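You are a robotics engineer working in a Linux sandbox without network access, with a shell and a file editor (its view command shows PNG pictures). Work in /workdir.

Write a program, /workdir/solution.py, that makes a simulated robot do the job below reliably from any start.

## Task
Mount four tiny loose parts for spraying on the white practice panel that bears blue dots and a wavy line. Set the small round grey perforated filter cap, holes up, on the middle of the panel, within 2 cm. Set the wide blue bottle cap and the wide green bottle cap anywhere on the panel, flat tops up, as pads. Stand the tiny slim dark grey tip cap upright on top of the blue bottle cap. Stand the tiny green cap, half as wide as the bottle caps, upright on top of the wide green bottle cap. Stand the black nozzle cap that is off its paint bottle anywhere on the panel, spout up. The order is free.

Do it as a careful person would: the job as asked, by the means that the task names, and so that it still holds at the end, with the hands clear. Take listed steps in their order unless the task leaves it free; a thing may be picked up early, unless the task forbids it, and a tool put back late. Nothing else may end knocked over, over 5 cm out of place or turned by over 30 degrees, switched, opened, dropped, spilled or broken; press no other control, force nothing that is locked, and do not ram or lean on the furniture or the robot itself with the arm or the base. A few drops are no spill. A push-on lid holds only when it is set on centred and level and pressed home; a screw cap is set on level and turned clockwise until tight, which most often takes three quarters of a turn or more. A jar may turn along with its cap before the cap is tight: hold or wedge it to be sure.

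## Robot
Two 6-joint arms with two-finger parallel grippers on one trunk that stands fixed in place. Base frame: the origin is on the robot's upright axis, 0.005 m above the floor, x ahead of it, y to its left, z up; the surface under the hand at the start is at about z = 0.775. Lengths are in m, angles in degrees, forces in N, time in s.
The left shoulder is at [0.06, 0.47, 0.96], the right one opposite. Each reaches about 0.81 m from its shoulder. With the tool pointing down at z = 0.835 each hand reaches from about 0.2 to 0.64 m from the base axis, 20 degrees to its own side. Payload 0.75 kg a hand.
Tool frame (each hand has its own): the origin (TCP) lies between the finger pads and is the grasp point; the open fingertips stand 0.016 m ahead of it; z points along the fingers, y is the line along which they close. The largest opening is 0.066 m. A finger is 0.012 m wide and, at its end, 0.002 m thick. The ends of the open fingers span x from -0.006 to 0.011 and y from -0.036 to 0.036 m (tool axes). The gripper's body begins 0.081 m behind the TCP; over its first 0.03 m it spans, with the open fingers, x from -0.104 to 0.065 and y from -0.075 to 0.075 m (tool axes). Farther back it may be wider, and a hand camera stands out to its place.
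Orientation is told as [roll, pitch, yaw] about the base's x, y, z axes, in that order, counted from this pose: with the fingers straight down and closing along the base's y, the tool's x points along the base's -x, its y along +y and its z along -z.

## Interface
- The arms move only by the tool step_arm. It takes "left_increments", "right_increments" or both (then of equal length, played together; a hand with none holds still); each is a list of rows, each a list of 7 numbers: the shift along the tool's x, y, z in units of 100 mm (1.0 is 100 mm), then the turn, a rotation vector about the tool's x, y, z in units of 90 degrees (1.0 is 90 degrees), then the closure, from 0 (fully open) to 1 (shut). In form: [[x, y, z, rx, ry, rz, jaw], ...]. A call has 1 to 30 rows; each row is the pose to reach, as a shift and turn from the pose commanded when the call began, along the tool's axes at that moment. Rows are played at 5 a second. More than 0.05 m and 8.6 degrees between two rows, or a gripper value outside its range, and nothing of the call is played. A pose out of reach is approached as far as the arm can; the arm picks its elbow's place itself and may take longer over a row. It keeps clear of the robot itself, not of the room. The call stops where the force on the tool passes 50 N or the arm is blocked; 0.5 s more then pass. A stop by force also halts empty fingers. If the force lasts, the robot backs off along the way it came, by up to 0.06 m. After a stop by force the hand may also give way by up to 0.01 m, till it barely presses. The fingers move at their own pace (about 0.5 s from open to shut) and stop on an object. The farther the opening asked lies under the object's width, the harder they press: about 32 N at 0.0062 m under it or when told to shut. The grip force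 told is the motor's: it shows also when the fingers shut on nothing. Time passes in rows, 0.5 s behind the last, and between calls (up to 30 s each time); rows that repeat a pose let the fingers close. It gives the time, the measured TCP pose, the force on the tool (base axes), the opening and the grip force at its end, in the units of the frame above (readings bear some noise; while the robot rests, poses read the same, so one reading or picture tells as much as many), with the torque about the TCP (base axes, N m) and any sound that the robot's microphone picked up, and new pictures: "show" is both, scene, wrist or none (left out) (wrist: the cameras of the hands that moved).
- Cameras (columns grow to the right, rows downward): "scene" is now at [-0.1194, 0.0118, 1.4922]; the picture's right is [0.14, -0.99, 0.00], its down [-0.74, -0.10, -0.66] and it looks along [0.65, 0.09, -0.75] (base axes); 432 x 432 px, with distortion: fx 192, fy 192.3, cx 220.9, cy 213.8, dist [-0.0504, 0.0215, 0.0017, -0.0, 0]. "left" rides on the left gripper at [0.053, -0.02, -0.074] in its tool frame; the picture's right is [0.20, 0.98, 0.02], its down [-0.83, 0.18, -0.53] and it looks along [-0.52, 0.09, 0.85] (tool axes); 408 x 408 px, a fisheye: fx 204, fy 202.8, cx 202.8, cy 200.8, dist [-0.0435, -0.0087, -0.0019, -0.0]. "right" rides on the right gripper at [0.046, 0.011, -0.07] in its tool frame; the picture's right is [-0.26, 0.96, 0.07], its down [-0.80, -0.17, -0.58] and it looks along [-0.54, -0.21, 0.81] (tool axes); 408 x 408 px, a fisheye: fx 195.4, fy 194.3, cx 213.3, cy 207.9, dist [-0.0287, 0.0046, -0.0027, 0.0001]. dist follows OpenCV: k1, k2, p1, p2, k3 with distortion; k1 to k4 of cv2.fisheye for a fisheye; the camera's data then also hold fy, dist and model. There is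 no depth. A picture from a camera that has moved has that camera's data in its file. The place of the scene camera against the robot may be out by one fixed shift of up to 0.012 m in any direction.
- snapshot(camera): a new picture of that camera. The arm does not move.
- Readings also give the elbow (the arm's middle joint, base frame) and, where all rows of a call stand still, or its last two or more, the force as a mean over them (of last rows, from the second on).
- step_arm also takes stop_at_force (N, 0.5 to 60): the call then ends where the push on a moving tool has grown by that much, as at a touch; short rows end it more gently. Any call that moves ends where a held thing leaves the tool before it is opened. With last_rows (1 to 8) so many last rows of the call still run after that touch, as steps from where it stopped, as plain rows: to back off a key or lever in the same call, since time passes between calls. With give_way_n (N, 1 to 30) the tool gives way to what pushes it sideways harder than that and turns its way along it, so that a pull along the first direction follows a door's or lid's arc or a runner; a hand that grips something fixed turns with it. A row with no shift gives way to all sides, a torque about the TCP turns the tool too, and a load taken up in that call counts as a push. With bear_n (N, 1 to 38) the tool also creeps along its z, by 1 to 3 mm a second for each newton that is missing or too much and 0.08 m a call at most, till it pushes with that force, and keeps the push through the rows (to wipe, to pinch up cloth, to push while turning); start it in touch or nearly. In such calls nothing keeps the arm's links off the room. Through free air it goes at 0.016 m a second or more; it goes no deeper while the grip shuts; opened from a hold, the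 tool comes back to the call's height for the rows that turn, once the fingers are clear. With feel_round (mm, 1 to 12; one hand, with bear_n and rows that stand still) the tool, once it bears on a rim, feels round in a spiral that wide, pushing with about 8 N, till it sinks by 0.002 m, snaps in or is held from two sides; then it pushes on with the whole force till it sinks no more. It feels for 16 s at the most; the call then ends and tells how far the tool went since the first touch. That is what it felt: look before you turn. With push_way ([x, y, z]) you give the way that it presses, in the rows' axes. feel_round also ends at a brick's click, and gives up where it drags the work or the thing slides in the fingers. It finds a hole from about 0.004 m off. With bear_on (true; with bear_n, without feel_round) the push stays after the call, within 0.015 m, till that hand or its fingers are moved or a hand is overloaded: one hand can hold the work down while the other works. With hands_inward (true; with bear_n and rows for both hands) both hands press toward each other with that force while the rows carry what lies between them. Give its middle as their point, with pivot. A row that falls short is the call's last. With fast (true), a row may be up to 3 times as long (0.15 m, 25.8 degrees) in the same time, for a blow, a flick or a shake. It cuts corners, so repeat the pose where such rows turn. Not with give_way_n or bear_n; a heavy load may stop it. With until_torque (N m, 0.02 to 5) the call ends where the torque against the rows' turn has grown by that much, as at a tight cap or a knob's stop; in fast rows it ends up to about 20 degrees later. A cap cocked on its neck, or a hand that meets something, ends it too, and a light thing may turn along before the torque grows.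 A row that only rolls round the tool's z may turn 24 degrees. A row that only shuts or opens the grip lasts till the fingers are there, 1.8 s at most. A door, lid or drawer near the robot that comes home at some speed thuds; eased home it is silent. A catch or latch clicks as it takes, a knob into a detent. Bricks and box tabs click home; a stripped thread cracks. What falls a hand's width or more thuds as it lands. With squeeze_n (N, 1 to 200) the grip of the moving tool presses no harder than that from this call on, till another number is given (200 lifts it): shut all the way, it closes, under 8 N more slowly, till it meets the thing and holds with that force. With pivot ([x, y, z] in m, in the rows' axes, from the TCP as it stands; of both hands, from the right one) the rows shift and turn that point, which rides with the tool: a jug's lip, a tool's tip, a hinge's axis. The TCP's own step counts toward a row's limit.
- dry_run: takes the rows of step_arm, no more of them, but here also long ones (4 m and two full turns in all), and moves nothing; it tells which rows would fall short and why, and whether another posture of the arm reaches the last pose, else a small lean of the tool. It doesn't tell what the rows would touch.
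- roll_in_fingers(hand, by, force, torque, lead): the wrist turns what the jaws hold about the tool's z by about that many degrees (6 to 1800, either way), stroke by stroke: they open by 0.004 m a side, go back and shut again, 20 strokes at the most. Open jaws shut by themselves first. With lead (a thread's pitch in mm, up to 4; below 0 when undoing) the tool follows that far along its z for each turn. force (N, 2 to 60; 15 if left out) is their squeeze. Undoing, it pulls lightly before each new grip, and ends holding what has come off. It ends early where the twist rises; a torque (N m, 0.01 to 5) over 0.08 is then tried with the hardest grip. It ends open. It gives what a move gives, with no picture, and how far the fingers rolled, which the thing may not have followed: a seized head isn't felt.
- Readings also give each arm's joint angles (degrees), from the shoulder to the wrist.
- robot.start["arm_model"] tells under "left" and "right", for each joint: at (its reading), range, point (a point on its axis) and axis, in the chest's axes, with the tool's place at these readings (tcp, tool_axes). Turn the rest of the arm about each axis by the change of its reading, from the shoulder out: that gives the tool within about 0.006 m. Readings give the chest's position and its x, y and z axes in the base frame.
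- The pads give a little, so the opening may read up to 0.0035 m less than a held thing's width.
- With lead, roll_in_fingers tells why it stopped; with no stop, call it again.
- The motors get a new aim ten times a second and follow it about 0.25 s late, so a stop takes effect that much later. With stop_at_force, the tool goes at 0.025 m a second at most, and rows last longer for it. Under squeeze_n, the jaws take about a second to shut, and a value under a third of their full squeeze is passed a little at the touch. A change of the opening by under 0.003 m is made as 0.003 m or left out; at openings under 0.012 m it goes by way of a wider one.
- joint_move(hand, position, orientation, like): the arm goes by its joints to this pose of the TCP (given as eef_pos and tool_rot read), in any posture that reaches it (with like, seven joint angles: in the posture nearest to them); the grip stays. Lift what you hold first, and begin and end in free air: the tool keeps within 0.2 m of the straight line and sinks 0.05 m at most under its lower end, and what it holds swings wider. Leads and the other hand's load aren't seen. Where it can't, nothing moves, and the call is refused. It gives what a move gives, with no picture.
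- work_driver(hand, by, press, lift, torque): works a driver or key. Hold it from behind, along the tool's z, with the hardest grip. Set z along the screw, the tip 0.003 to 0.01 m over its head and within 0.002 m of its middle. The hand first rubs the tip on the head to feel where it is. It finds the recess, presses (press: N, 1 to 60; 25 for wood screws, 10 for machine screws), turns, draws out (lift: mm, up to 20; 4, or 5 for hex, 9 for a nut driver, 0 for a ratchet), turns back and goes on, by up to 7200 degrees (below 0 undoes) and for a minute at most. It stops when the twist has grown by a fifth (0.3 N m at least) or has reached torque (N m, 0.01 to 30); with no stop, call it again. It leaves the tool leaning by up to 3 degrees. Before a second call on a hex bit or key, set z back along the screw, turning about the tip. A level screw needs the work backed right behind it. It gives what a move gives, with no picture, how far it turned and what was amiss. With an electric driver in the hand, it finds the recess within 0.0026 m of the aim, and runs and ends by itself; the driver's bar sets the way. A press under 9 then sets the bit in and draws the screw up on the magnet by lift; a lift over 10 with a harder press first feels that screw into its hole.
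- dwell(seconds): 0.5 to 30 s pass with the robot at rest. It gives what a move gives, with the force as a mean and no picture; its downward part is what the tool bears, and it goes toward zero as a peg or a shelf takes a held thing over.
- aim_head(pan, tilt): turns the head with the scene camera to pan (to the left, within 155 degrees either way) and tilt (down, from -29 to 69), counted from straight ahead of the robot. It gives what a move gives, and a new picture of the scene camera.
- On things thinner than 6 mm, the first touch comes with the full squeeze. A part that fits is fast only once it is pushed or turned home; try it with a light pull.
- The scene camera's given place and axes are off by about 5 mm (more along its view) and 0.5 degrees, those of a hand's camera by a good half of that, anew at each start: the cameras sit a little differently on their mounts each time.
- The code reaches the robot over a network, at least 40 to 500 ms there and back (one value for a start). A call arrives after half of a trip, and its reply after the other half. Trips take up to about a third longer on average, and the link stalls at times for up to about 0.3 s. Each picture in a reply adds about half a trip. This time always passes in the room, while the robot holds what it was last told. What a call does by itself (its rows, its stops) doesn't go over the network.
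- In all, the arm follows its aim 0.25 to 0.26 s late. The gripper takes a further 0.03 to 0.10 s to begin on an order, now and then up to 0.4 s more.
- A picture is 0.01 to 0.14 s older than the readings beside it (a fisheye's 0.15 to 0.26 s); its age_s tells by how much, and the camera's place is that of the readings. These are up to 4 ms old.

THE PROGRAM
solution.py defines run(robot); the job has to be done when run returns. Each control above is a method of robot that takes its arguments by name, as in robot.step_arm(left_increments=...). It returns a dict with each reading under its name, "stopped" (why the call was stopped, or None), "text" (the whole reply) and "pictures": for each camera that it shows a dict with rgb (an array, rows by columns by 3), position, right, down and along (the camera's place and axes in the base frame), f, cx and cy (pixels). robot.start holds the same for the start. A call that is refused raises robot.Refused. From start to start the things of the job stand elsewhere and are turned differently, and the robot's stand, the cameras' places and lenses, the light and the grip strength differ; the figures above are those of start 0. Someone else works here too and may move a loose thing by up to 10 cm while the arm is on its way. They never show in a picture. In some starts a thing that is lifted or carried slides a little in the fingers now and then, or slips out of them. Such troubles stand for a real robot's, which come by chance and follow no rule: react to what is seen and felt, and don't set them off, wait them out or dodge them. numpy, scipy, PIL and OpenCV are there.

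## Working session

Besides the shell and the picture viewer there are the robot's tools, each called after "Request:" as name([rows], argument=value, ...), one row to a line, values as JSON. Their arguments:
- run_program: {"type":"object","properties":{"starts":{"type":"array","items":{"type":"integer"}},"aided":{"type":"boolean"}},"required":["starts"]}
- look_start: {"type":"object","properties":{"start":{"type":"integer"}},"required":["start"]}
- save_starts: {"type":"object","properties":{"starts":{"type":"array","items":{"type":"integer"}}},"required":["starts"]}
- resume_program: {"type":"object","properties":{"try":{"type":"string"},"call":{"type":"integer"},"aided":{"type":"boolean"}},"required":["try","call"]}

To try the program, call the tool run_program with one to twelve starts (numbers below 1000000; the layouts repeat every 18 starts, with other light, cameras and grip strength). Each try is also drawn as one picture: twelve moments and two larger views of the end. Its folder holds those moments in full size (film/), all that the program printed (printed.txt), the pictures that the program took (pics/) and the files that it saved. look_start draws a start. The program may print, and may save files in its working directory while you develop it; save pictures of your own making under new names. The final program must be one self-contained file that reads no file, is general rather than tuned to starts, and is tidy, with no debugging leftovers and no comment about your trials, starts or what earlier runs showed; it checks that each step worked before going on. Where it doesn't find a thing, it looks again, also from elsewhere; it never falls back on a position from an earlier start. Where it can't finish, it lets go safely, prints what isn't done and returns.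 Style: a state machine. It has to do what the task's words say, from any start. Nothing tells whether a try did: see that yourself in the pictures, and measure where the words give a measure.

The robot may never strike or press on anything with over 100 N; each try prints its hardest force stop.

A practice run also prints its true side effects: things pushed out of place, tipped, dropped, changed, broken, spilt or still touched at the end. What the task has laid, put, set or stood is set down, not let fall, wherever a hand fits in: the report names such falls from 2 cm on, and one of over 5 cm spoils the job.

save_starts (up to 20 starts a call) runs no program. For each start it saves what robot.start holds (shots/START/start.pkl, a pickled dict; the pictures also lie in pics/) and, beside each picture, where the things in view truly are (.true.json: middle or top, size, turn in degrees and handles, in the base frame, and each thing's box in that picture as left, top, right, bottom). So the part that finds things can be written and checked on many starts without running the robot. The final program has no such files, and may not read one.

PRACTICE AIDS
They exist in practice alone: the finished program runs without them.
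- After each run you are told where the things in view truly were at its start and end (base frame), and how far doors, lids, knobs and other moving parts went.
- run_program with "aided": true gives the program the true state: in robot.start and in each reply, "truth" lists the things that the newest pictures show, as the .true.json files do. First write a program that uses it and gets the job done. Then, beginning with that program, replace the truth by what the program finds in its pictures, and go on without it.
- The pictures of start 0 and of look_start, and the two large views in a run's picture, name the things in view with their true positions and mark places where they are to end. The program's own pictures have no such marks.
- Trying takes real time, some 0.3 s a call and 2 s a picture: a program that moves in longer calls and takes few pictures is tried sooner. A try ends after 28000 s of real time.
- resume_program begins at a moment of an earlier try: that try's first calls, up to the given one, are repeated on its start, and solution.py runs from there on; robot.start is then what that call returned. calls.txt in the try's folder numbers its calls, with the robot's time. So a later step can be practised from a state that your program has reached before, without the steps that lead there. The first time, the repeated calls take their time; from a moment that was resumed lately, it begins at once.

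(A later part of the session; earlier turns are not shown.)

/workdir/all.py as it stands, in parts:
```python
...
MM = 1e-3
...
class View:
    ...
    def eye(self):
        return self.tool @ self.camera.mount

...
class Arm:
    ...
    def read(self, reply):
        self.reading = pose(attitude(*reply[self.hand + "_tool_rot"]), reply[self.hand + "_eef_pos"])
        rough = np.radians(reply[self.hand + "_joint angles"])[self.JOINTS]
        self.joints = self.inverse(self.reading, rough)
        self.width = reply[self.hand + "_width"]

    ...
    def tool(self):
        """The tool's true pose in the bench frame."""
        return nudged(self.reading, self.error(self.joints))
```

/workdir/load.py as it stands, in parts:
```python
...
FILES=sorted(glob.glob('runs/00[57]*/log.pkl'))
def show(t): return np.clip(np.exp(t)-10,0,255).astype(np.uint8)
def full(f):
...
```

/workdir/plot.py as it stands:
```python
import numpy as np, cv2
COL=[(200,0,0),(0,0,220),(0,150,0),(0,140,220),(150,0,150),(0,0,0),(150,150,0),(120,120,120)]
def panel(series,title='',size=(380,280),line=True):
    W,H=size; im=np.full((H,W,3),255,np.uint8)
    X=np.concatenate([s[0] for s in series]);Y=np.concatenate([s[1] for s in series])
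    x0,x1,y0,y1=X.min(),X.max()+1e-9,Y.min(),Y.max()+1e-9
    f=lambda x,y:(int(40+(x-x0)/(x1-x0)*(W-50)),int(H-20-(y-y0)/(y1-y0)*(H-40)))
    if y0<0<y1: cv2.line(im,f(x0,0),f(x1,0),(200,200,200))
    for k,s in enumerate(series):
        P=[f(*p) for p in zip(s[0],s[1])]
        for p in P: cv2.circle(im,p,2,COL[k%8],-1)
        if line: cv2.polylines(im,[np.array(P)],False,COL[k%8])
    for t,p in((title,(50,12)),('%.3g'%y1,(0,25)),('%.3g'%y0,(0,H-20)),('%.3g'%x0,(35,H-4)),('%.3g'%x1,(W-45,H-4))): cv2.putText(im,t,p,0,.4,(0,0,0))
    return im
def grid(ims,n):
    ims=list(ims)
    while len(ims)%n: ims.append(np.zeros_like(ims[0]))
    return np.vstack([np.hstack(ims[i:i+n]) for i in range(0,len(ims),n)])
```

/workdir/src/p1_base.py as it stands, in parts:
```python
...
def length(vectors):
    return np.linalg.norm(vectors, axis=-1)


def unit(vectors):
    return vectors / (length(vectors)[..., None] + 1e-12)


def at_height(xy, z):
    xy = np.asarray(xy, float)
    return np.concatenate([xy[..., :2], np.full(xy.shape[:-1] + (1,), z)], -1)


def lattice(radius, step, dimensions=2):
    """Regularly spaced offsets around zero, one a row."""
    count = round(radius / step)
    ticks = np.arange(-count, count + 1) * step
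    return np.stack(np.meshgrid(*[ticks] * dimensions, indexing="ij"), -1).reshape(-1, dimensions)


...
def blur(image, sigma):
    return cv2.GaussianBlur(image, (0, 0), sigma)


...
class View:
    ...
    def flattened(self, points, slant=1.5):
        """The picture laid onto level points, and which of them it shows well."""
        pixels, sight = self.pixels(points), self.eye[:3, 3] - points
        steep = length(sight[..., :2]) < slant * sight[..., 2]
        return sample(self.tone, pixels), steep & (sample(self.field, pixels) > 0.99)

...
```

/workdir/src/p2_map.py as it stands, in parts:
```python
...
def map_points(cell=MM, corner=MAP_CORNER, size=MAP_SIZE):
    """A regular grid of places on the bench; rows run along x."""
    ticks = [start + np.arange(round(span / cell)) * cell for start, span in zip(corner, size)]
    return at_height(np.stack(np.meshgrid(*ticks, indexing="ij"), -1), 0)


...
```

View /workdir/v/a.png

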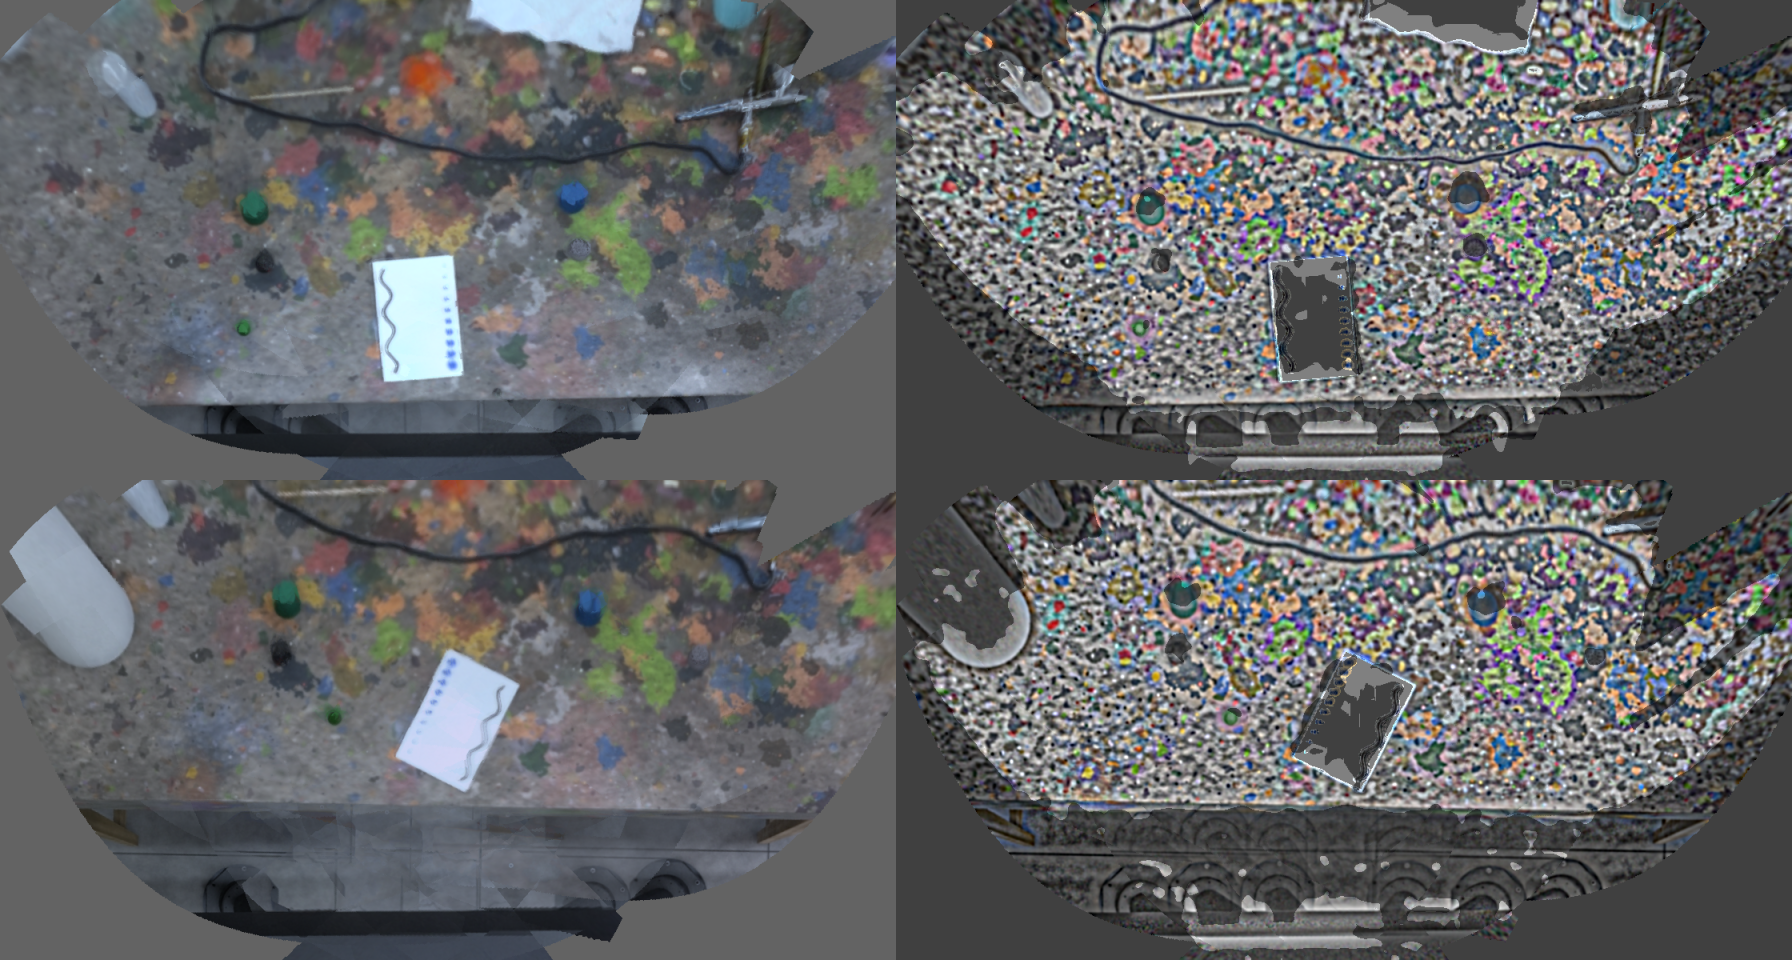

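```bash
cd /workdir && cat a5.py; ls runs runs/007_start19 runs/007_start19/pics | head -80; cat > a6.py <<'E'
exec(open('load.py').read())
ims=[]
for f in FILES[:3]:
    log,arms,V,T,B,N=full(f)
    ims+=[cv2.resize(v.rgb,None,fx=1.1,fy=1.1) for v in N]
cv2.imwrite('v/b.png',grid(ims,4)[...,::-1])
E
python3 a6.py
```

```text
from load import *
o=[];cr=[]
for f in FILES:
    log,arms,V,T,B,N=full(f)
    if f[-10:-8] in('20','25'):o+=[show(B.tone+4.7)[::-1,::-1],((B.texture*60+128).clip(0,255)*(.5+.5*B.level[...,None])).astype(np.uint8)[::-1,::-1]]
cv2.imwrite('v/a.png',cv2.resize(grid(o,2),None,fx=.8,fy=.8,interpolation=cv2.INTER_AREA)[:,:,::-1])
runs:
002_start1
005_start0
005_start16
006_start3
006_start5
007_start19
007_start20
007_start21
007_start22
007_start23
007_start24
007_start25
007_start26
007_start27
007_start28
007_start29
007_start31

runs/007_start19:
calls.txt
film
film.png
log.pkl
pics
printed.txt
solution.py

runs/007_start19/pics:
000_left.json
000_left.png
000_right.json
000_right.png
000_scene.json
000_scene.png
001_left.json
001_left.png
001_right.json
001_right.png
002_left.json
002_left.png
002_right.json
002_right.png
003_left.json
003_left.png
003_right.json
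003_right.png
005_left.json
005_left.png
005_right.json
005_right.png
006_left.json
006_left.png
006_right.json
006_right.png
007_left.json
007_left.png
007_right.json
007_right.png
009_left.json
009_left.png
009_right.json
009_right.png
010_left.json
010_left.png
010_right.json
010_right.png
011_left.json
011_left.png
011_right.json
011_right.png
013_left.json
013_left.png
013_right.json
013_right.png
014_left.json
014_left.png
014_right.json
014_right.png
015_left.json
```

View /workdir/v/b.png

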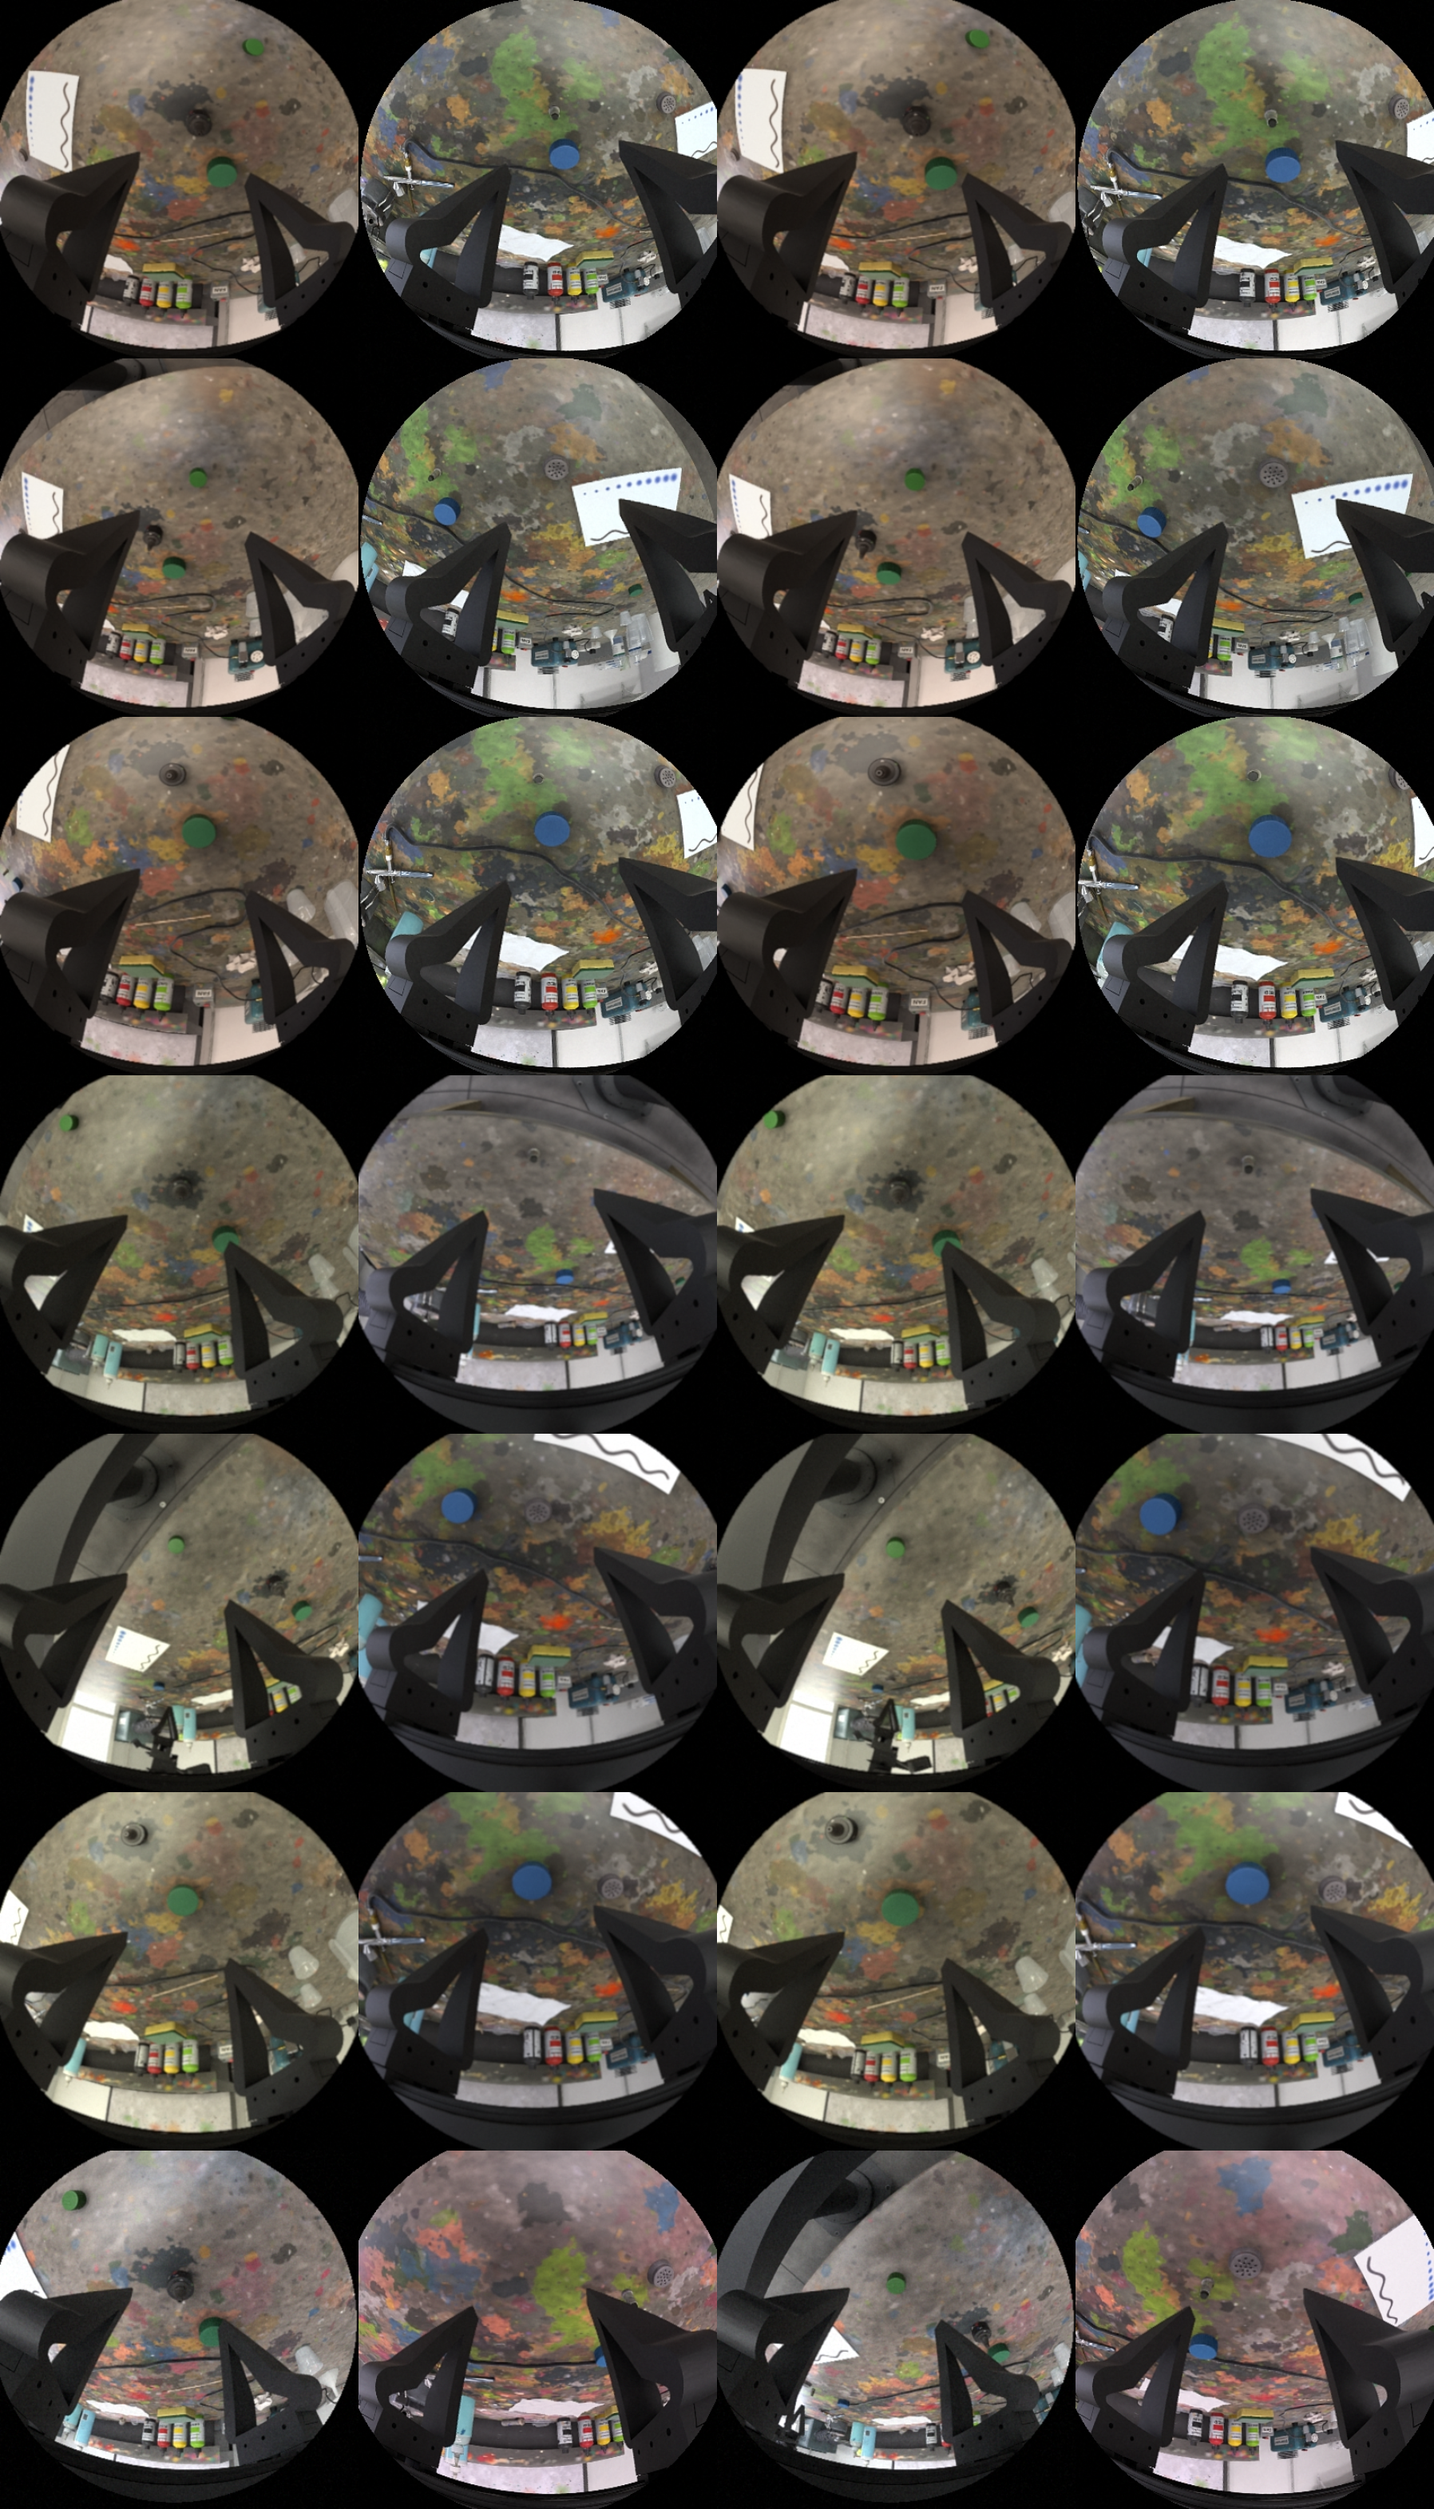

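```bash
cd /workdir && cat > a7.py <<'E'
from load import *
def ring(radius,cell):
    o=lattice(radius+2*MM,cell);n=int(round(len(o)**.5))
    w=np.exp(-.5*((length(o)-radius)/(.5*cell))**2)
    return (unit(o)*(w/w.sum())[:,None]).reshape(n,n,2).astype(np.float32)
def slopes(ch,cell,eps):
    g=np.dstack(np.gradient(blur(ch,.6*MM/cell)))*(MM/cell)
    return (g/np.sqrt((g*g).sum(2,keepdims=True)+eps**2)).astype(np.float32)
def resp(g,r,cell):
    k=ring(r,cell);return -sum(cv2.filter2D(g[...,i],-1,k[...,i]) for i in (0,1))
def refine(V,xy,hue,rims):
    cell=.5*MM;P=map_points(cell,np.array(xy)-.04,[.08,.08]);S=0
    for v in V:
        if not v.flattened(at_height([xy],0),1.3)[1][0]:continue
        for r,z in rims:
            t,m=v.flattened(at_height(P,z*MM),3);S=S+resp(slopes(t@np.float32(hue),cell,.05)*m[...,None],r*MM,cell)
    S=cv2.resize(S,None,fx=5,fy=5,interpolation=cv2.INTER_CUBIC)
    i=np.unravel_index(S.argmax(),S.shape);return P[0,0,:2]+(np.array(i)-2)/5*cell
if __name__=='__main__':
  out={}
  for f in FILES:
    log,arms,V,T,B,N=full(f)
    a=np.array([T[n]['centre'][:2] for n in('blue','green','small')])
    b=np.array([refine(V,a[0],(-1,0,1),[(17,16),(17,0)]),refine(V,a[1],(-1,1,0),[(17,16),(17,0)]),refine(V,a[2],(-.5,1,-.5),[(8.5,13),(8.5,0)])])
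    A=np.c_[a@[1,1j],np.ones(3)];s=np.linalg.lstsq(A,b@[1,1j],rcond=None)[0];out[f]=s
    print(f[5:17],'scale %.4f rot %.2f'%(abs(s[0]),np.degrees(np.angle(s[0]))),abs(A@s-b@[1,1j])*1000,[n for n in T if N and n in N[-1].truth and length(np.subtract(T[n]['centre'],N[-1].truth[n]['centre']))>.002])
  pickle.dump(out,open('v/sim.pkl','wb'))
E
time python3 a7.py
```

```text
005_start0/l scale 1.0005 rot -0.06 [0.03 0.1  0.08] []
005_start16/ scale 1.0055 rot 0.35 [0.62 1.12 1.12] []
007_start19/ scale 1.0012 rot 0.22 [0.6  1.21 1.23] ['tip']
007_start20/ scale 1.0019 rot 0.20 [0.15 0.45 0.41] []
007_start21/ scale 0.9978 rot 0.10 [0.18 0.55 0.64] []
007_start22/ scale 0.9997 rot 0.24 [0.24 0.57 0.72] []
007_start23/ scale 1.0033 rot 0.11 [0.04 0.11 0.1 ] []
007_start24/ scale 1.0046 rot -0.55 [0.15 0.63 0.51] []
007_start25/ scale 1.0014 rot 0.32 [0.2  0.46 0.5 ] []
007_start26/ scale 1.0020 rot 0.13 [0.15 0.45 0.36] []
007_start27/ scale 1.0047 rot 0.30 [0.2  0.46 0.57] []
007_start28/ scale 1.0023 rot 0.03 [0.4  0.53 0.65] []
007_start29/ scale 1.0043 rot -0.68 [0.2  0.59 0.5 ] []
007_start31/ scale 1.0017 rot -0.71 [0.26 0.61 0.44] []
real	0m9.451s
user	0m7.898s
sys	0m0.916s
```

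```bash
cd /workdir && cat > a8.py <<'E'
from load import *
sim=pickle.load(open('v/sim.pkl','rb'))
rows=[]
for f in FILES:
    log,arms,V,T,B,N=full(f);s=sim[f];row=[]
    for n,z in(('tip',20),('nozzle',14),('filter',8.3)):
        c=np.dot(T[n]['centre'][:2],[1,1j])*s[0]+s[1];xy=np.array([c.real,c.imag])
        P=at_height(map_points(.4*MM,xy-.02,[.04,.04]),z*MM)
        fl=[v.flattened(P,1.2) for v in V];fl=[(t-v.gain,length(v.eye[:2,3]-xy)) for (t,m),v in zip(fl,V) if m.all()]
        fl.sort(key=lambda a:a[1])
        nn=[(v.flattened(P,1.2)[0]-v.gain,length(v.tool[:2,3]-xy)) for v in N];nn.sort(key=lambda a:a[1])
        ims=[np.mean([t for t,d in fl],0),fl[0][0],fl[len(fl)//2][0],nn[0][0] if nn else fl[0][0]*0]
        ims=[show(i+4.8) for i in ims];cv2.putText(ims[0],str(len(fl)),(0,12),0,.5,(255,255,255));row+=ims
    rows+=row
cv2.imwrite('v/a.png',cv2.resize(grid(rows,12),None,fx=1.2,fy=1.2)[...,::-1])
E
python3 a8.py
```

```text
(no output)
```

View /workdir/v/a.png

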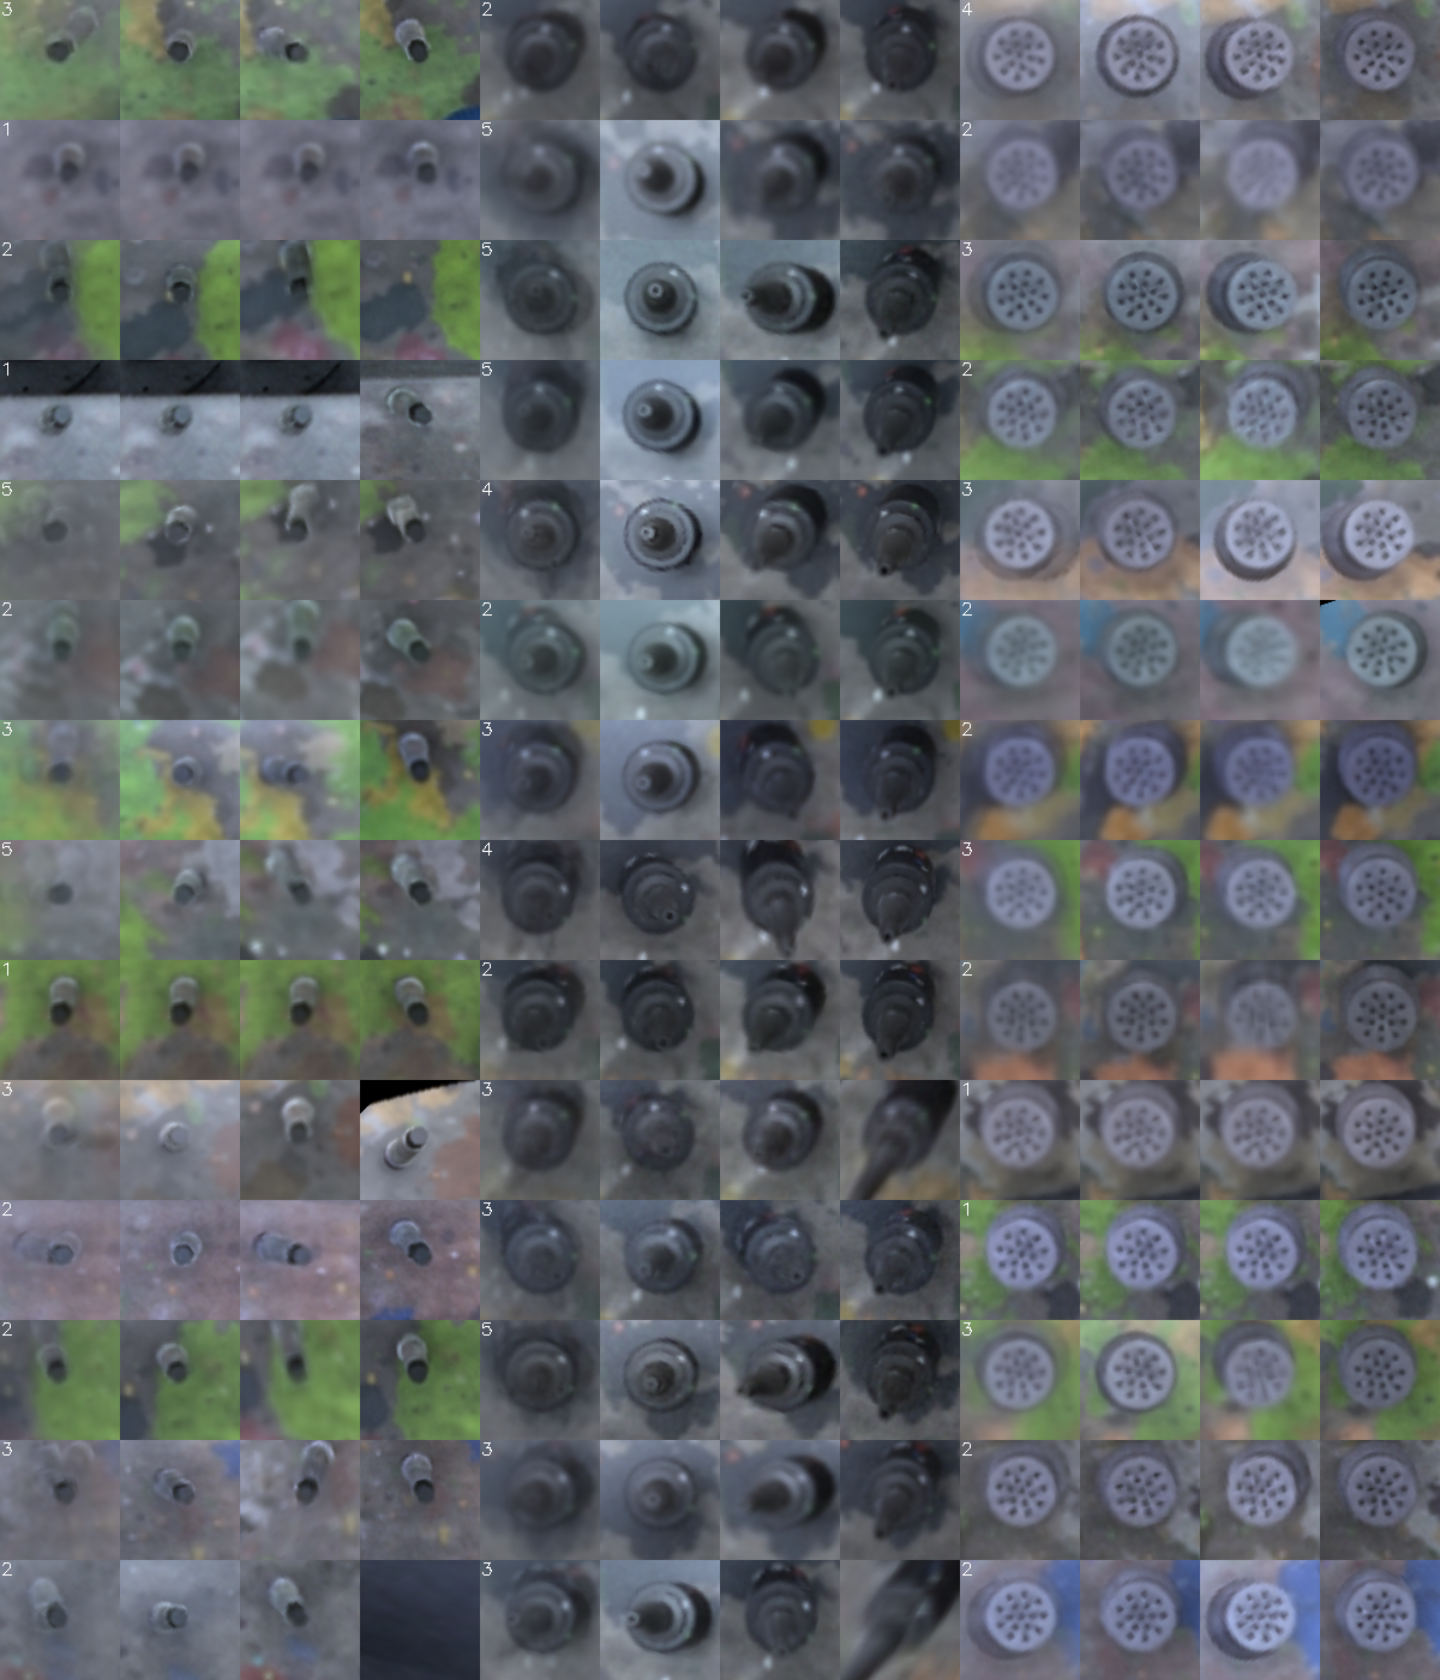

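```bash
cd /workdir && cat > a9.py <<'E'
from load import *
from a7 import *
sim=pickle.load(open('v/sim.pkl','rb'))
def tensor(t,cell,eps):
    gx,gy=np.gradient(blur(t,.5*MM/cell)*(MM/cell),axis=(0,1))
    a,b,c=(gx*gx).mean(2),(gy*gy).mean(2),(gx*gy).mean(2)
    return (np.dstack([a-b,2*c])/(blur(a+b,1*MM/cell)+eps**2)[...,None]).astype(np.float32)
def ring2(radius,cell):
    k=ring(radius,cell);w=length(k)+1e-12;return np.dstack([k[...,0]**2-k[...,1]**2,2*k[...,0]*k[...,1]])/w[...,None]
def uresp(g,r,cell):
    k=ring2(r,cell);return sum(cv2.filter2D(g[...,i],-1,k[...,i]) for i in (0,1))
G=np.float32([1,1,1])/3
INIT={'tip':[(4,20,-1,1)],'nozzle':[(12,14,0,1),(12,0,-.5,1),(8.5,17,0,1)],'filter':[(11.5,8.3,.5,1),(8.7,8.3,-1,0)],'blue':[(17,16,0,1),(17,0,0,1)],'green':[(17,16,0,1),(17,0,0,1)],'small':[(8.5,13,0,1),(8.5,0,0,1)]}
if __name__=='__main__':
  cell=.5*MM;pos={};tab={n:[] for n in INIT}
  RS=np.arange(1,20,.5);ZS=np.arange(-2,36,1.)
  o=lattice(22*MM,cell).reshape(89,89,2);W=np.exp(-.5*((length(o)[None]-RS[:,None,None]*MM)/(.5*cell))**2);W/=W.sum((1,2),keepdims=True)
  u=unit(o);u2=np.dstack([u[...,0]**2-u[...,1]**2,2*u[...,0]*u[...,1]])
  for f in FILES:
    log,arms,V,T,B,N=full(f);s=sim[f]
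    for n,rims in INIT.items():
        c=np.dot(T[n]['centre'][:2],[1,1j])*s[0]+s[1];xy=np.array([c.real,c.imag])
        vs=[v for v in V+([] if '19' in f and n=='tip' else N) if v.flattened(at_height(xy+lattice(.01,.01),.01),1.0)[1].all()]
        P=map_points(cell,xy-.025,[.05,.05]);S=0
        for v in vs:
            for r,z,a,b in rims:
                t,m=v.flattened(at_height(P,z*MM),3);S=S+a*resp(slopes(t@G,cell,.05),r*MM,cell)+b*uresp(tensor(t,cell,.04),r*MM,cell)
        S=cv2.resize(S[40:60,40:60],None,fx=5,fy=5,interpolation=cv2.INTER_CUBIC)
        i=np.unravel_index(S.argmax(),S.shape);p=P[40,40,:2]+(np.array(i)-2)/5*cell;pos[f,n]=p
        print(n,len(vs),(p-xy)*1000,end=' | ')
        for v in vs:
            A=[]
            for z in ZS:
                t,m=v.flattened(at_height(o+p,z*MM),3)
                A.append([-(W*(slopes(t@G,cell,.05)*u).sum(2)).sum((1,2)),(W*(tensor(t,cell,.04)*u2).sum(2)).sum((1,2))])
            tab[n].append(A)
    print()
  pickle.dump((pos,tab),open('v/pos.pkl','wb'))
  ims=[]
  for k in range(4):
   for n in tab:
    A=np.array(tab[n])[:,:,k%2];m=A.mean(0) if k<2 else A.mean(0)/(A.std(0)+.05)/5
    im=cv2.applyColorMap((m[::-1]*200+128).clip(0,255).astype(np.uint8),cv2.COLORMAP_JET);im=cv2.resize(im,None,fx=7,fy=7,interpolation=cv2.INTER_NEAREST)
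    for r in(4,8,12,16):cv2.putText(im,str(r),(int((r-1)*14),262),0,.4,(0,0,0))
    for z in(0,10,20,30):cv2.putText(im,str(z),(0,int((35-z)*7+8)),0,.4,(0,0,0))
    cv2.putText(im,n,(180,14),0,.5,(0,0,0));ims.append(im)
    if k<2:
        pk=np.argwhere((abs(m)==ndimage.maximum_filter(abs(m),3))&(abs(m)>.13));print(n,'su'[k],[(float(RS[j]),float(ZS[i]),round(float(m[i,j]),2),round(float(A[:,i,j].std()),2)) for i,j in pk])
  cv2.imwrite('v/a.png',grid(ims,6))
E
time python3 a9.py
```

```text
tip 10 [-2.9 -0.3] | nozzle 7 [-1.5  0.3] | filter 8 [-1.7 -0.3] | blue 6 [-2.2 -0.6] | green 7 [-2.  -0.2] | small 6 [-1.5 -0.2] | 
tip 3 [-2.4  2.5] | nozzle 10 [-0.5  0.2] | filter 7 [-2.2  0.6] | blue 6 [-2.6  0.4] | green 6 [-0.7 -0.4] | small 4 [-0.3  0.1] | 
tip 2 [-3.6  0.5] | nozzle 5 [-0.6  0.1] | filter 4 [-1.8  0.6] | blue 2 [-2.   0.5] | green 3 [-0.7  0.2] | small 4 [-1.2  0.4] | 
tip 2 [-1.6 -0.2] | nozzle 5 [-1.4 -0.5] | filter 4 [-2.2  0.5] | blue 5 [-1.9  1.2] | green 4 [-1.4  0. ] | small 5 [-1.4 -0.3] | 
tip 6 [-3.1 -1.8] | nozzle 4 [-1.7 -0.1] | filter 4 [-2.2 -0.6] | blue 2 [-2.2 -0.8] | green 4 [-1.7 -0.7] | small 4 [-1.8 -0.5] | 
tip 6 [-2.3 -0.3] | nozzle 4 [-0.4  0.8] | filter 2 [-3.2  0.3] | blue 2 [-2.3 -0.3] | green 2 [-1.4 -0.2] | small 6 [-1.9  0.3] | 
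tip 5 [-2.2 -0.3] | nozzle 5 [-0.8 -0.5] | filter 3 [-2.9 -0.3] | blue 3 [-2.7  0. ] | green 3 [-1.6 -0.7] | small 4 [-0.8 -0.9] | 
tip 6 [-2.3  0. ] | nozzle 5 [-0.7 -0.9] | filter 3 [-2.3  0.1] | blue 2 [-2.6 -0.3] | green 2 [-1.7 -0.3] | small 3 [-1.7 -0.6] | 
tip 3 [-2.2 -0.6] | nozzle 4 [-1.5 -0.9] | filter 3 [-1.3  0.4] | blue 2 [-2.2 -0.1] | green 1 [-1.9 -0.7] | small 7 [-1.3 -0.7] | 
tip 3 [-2.4 -0.7] | nozzle 3 [-1.6 -0.6] | filter 2 [-2.6 -0.6] | blue 4 [-1.9 -0.4] | green 3 [-1.6 -0.3] | small 4 [-1.7 -0.2] | 
tip 3 [-2.  -0.1] | nozzle 6 [-0.6  0. ] | filter 2 [-2.2  0.5] | blue 2 [-1.9  0.2] | green 2 [-1.3 -0.1] | small 4 [-1.7 -0.2] | 
tip 2 [-3.  -0.7] | nozzle 6 [-1.2 -0.3] | filter 4 [-2.2 -0.3] | blue 1 [-1.9 -0.4] | green 2 [-1.6 -0.3] | small 5 [-1.2 -1.2] | 
tip 5 [-2.8  1.8] | nozzle 4 [-2.2 -0.4] | filter 3 [-3.1  0.2] | blue 2 [-2.4  0.2] | green 3 [-1.8  0.1] | small 5 [-1.4  0.2] | 
tip 2 [-1.2 -1.2] | nozzle 4 [-1.  -0.1] | filter 3 [-1.3  0.2] | blue 2 [-2.2  0. ] | green 3 [-1.1 -0.6] | small 2 [-1.8  0.2] | 
tip s [(5.5, 3.0, 0.36, 0.35), (3.0, 4.0, -0.3, 0.19), (10.0, 6.0, -0.28, 0.13), (6.5, 15.0, -0.2, 0.17), (1.0, 19.0, 0.19, 0.27), (3.5, 19.0, -0.82, 0.16), (9.5, 19.0, -0.14, 0.13), (8.5, 26.0, -0.16, 0.12)]
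nozzle s [(5.5, -2.0, 0.15, 0.32), (14.0, 9.0, -0.65, 0.13), (8.0, 11.0, -0.16, 0.3), (10.5, 11.0, 0.45, 0.14), (8.0, 16.0, 0.15, 0.36), (5.5, 17.0, -0.61, 0.2), (11.0, 18.0, -0.34, 0.26), (4.5, 22.0, -0.41, 0.23), (6.0, 26.0, -0.5, 0.17), (14.5, 27.0, -0.13, 0.15), (1.0, 29.0, 0.19, 0.25), (1.0, 33.0, -0.52, 0.36)]
filter s [(1.5, 0.0, -0.16, 0.34), (13.0, 4.0, 0.46, 0.22), (3.0, 5.0, -0.23, 0.18), (7.0, 5.0, -0.29, 0.11), (18.5, 6.0, -0.28, 0.11), (1.0, 8.0, -0.7, 0.24), (8.5, 8.0, -0.55, 0.1), (11.5, 8.0, 0.87, 0.08), (2.5, 9.0, 0.29, 0.19), (4.5, 9.0, -0.51, 0.1), (1.0, 12.0, 0.17, 0.3), (6.0, 12.0, -0.19, 0.11), (5.0, 20.0, 0.14, 0.2)]
blue s [(16.5, -1.0, -0.2, 0.17), (16.5, 16.0, 0.87, 0.06), (7.0, 31.0, 0.16, 0.11)]
green s [(7.0, -2.0, 0.14, 0.15), (17.5, 1.0, -0.43, 0.1), (15.5, 11.0, 0.38, 0.07), (14.0, 16.0, -0.18, 0.1), (16.5, 16.0, 0.41, 0.17)]
small s [(10.5, 7.0, -0.64, 0.18), (7.0, 8.0, 0.41, 0.16), (7.0, 17.0, -0.17, 0.34), (4.0, 19.0, -0.15, 0.2)]
tip u [(5.5, 3.0, 0.52, 0.28), (3.0, 4.0, 0.28, 0.23), (5.0, 13.0, 0.23, 0.19), (3.5, 19.0, 0.97, 0.3)]
nozzle u [(12.0, 0.0, 0.49, 0.19), (12.5, 2.0, 0.5, 0.22), (13.0, 11.0, 0.63, 0.32), (12.0, 14.0, 0.91, 0.23), (8.0, 16.0, 0.46, 0.13), (5.5, 17.0, 0.7, 0.25), (9.5, 19.0, 0.49, 0.19), (1.0, 33.0, 0.68, 0.46)]
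filter u [(7.5, -2.0, 0.2, 0.17), (5.0, -1.0, 0.13, 0.19), (14.5, 2.0, 0.71, 0.23), (1.0, 8.0, 0.87, 0.44), (7.5, 8.0, -0.47, 0.22), (11.5, 8.0, 1.29, 0.19), (3.5, 9.0, -0.41, 0.19), (2.0, 12.0, -0.17, 0.22), (5.5, 12.0, -0.24, 0.15), (6.5, 18.0, 0.15, 0.18)]
blue u [(17.0, 1.0, 0.62, 0.05), (17.5, 3.0, 0.63, 0.04), (17.0, 16.0, 1.27, 0.11)]
green u [(17.0, 1.0, 0.66, 0.08), (17.5, 3.0, 0.66, 0.06), (18.5, 10.0, 0.61, 0.15), (16.5, 15.0, 1.07, 0.12)]
small u [(9.0, 2.0, 0.76, 0.09), (9.5, 9.0, 0.72, 0.23), (8.5, 13.0, 0.98, 0.17)]
real	0m34.408s
user	0m33.644s
sys	0m1.148s
```

View /workdir/v/a.png

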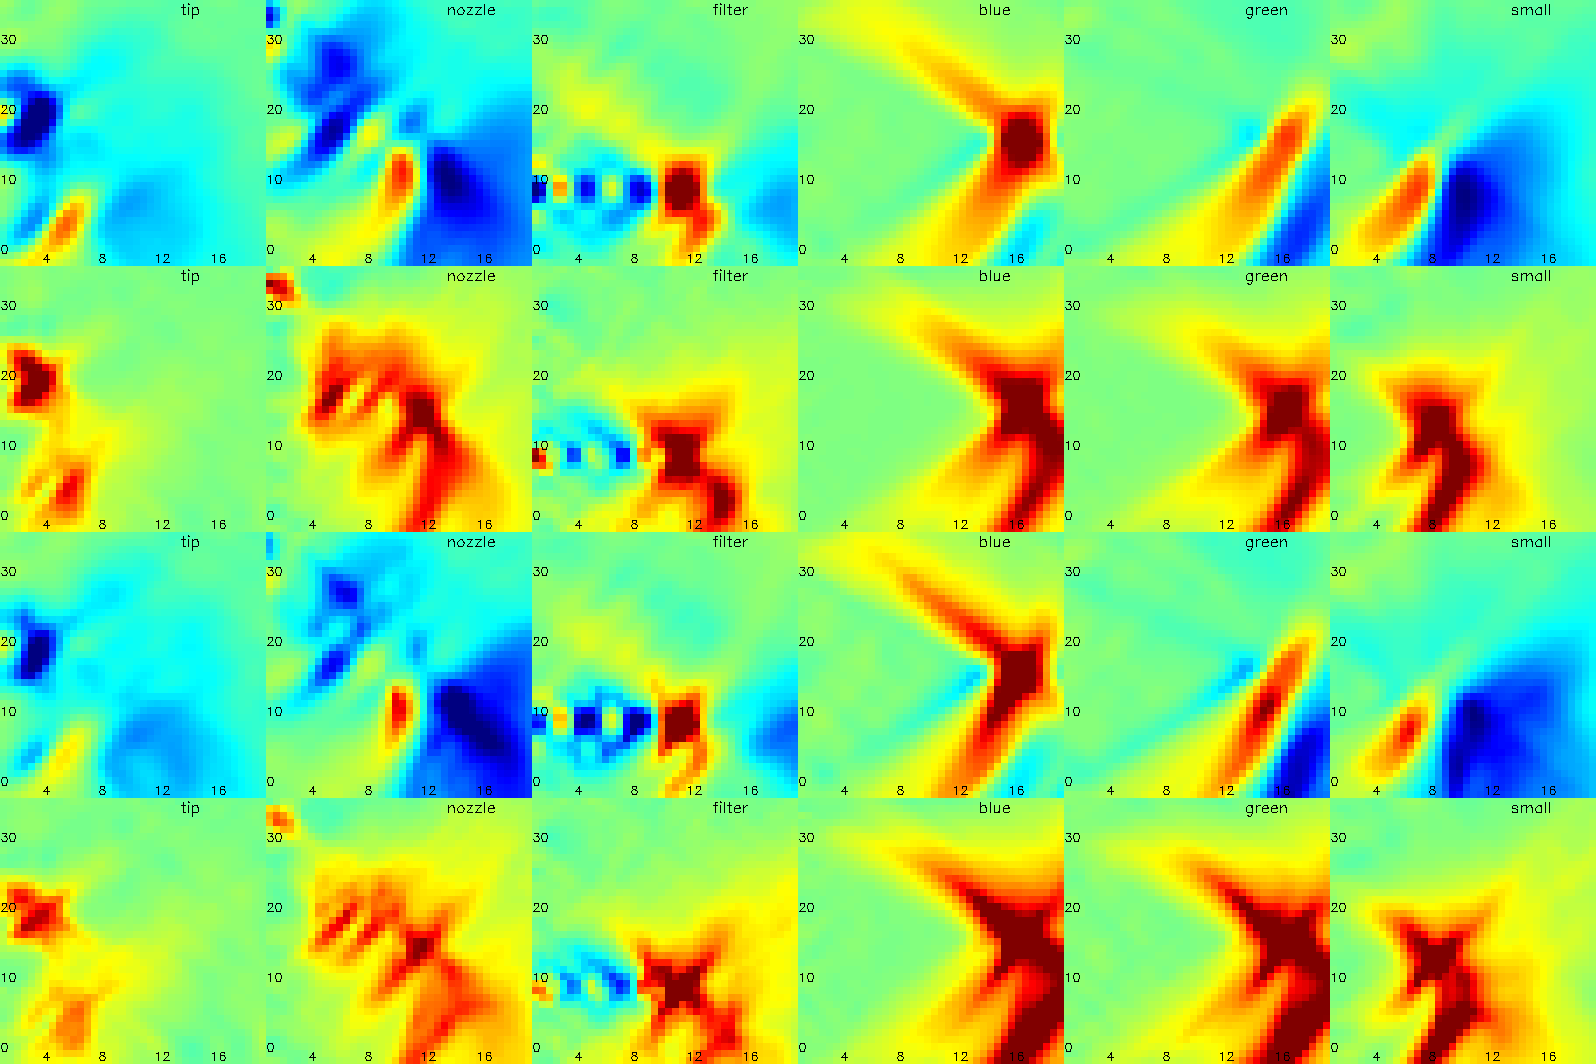

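```bash
cd /workdir && cat > a10.py <<'E'
from load import *
pos,_=pickle.load(open('v/pos.pkl','rb'));C={}
for f in FILES:
    log,arms,V,T,B,N=full(f)
    a=np.array([T[n]['centre'][:2] for n in('blue','green','small','tip','nozzle','filter')]);b=np.array([pos[f,n] for n in('blue','green','small','tip','nozzle','filter')])
    A=np.c_[a@[1,1j],np.ones(6)];s=np.linalg.lstsq(A,b@[1,1j],rcond=None)[0];print(abs(A@s-b@[1,1j])*1000)
    for n,r,z in(('tip',2,19.5),('nozzle',7,14),('filter',7,8),('blue',10,16),('green',10,16),('small',5,13)):
        P=at_height(pos[f,n]+lattice(r*MM,.5*MM),z*MM)
        for v in V+([] if '19' in f and n=='tip' else N):
            t,m=v.flattened(P,1.3)
            if m.all():t=t.mean(0)-v.gain;C.setdefault(n,[]).append([t.mean(),t[1]-t[0],t[2]-t[1]])
for n in C:print(n,*np.percentile(C[n],[0,5,50,95,100],axis=0).T)
E
python3 a10.py
```

```text
[0.21 0.38 0.24 0.51 0.45 0.53]
[0.39 0.19 0.53 0.37 0.35 0.  ]
[0.51 0.25 0.45 0.82 0.23 0.51]
[0.69 0.44 0.04 0.67 0.31 0.37]
[0.54 0.23 0.08 0.9  0.27 0.38]
[0.38 0.53 0.38 0.4  0.73 0.37]
[0.39 0.38 0.39 0.41 0.42 0.22]
[0.29 0.4  0.42 0.13 0.85 0.19]
[0.33 0.24 0.2  0.64 0.12 0.58]
[0.47 0.21 0.03 0.33 0.25 0.42]
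[0.27 0.11 0.43 0.49 0.6  0.45]
[0.34 0.44 0.99 0.74 0.31 0.27]
[0.67 0.35 0.16 0.68 0.59 0.47]
[0.7  0.39 0.67 1.03 0.4  0.47]
tip [-0.88 -0.77 -0.49 -0.07  0.13] [-0.01  0.03  0.08  0.14  0.17] [-0.11 -0.07  0.06  0.16  0.19]
nozzle [-0.8  -0.74 -0.53 -0.33 -0.24] [0.02 0.03 0.05 0.11 0.13] [0.03 0.04 0.09 0.14 0.15]
filter [-0.28 -0.18  0.09  0.24  0.29] [-0.01  0.    0.03  0.09  0.11] [0.08 0.12 0.15 0.24 0.25]
blue [-0.2  -0.12  0.04  0.18  0.22] [0.44 0.45 0.51 0.67 0.69] [0.42 0.44 0.53 0.63 0.66]
green [-0.41 -0.35 -0.21 -0.06  0.03] [0.54 0.56 0.65 0.78 0.81] [-0.21 -0.21 -0.14 -0.07 -0.06]
small [-0.48 -0.44 -0.17  0.28  0.44] [0.28 0.33 0.57 0.7  0.77] [-0.66 -0.57 -0.41 -0.1  -0.06]
```

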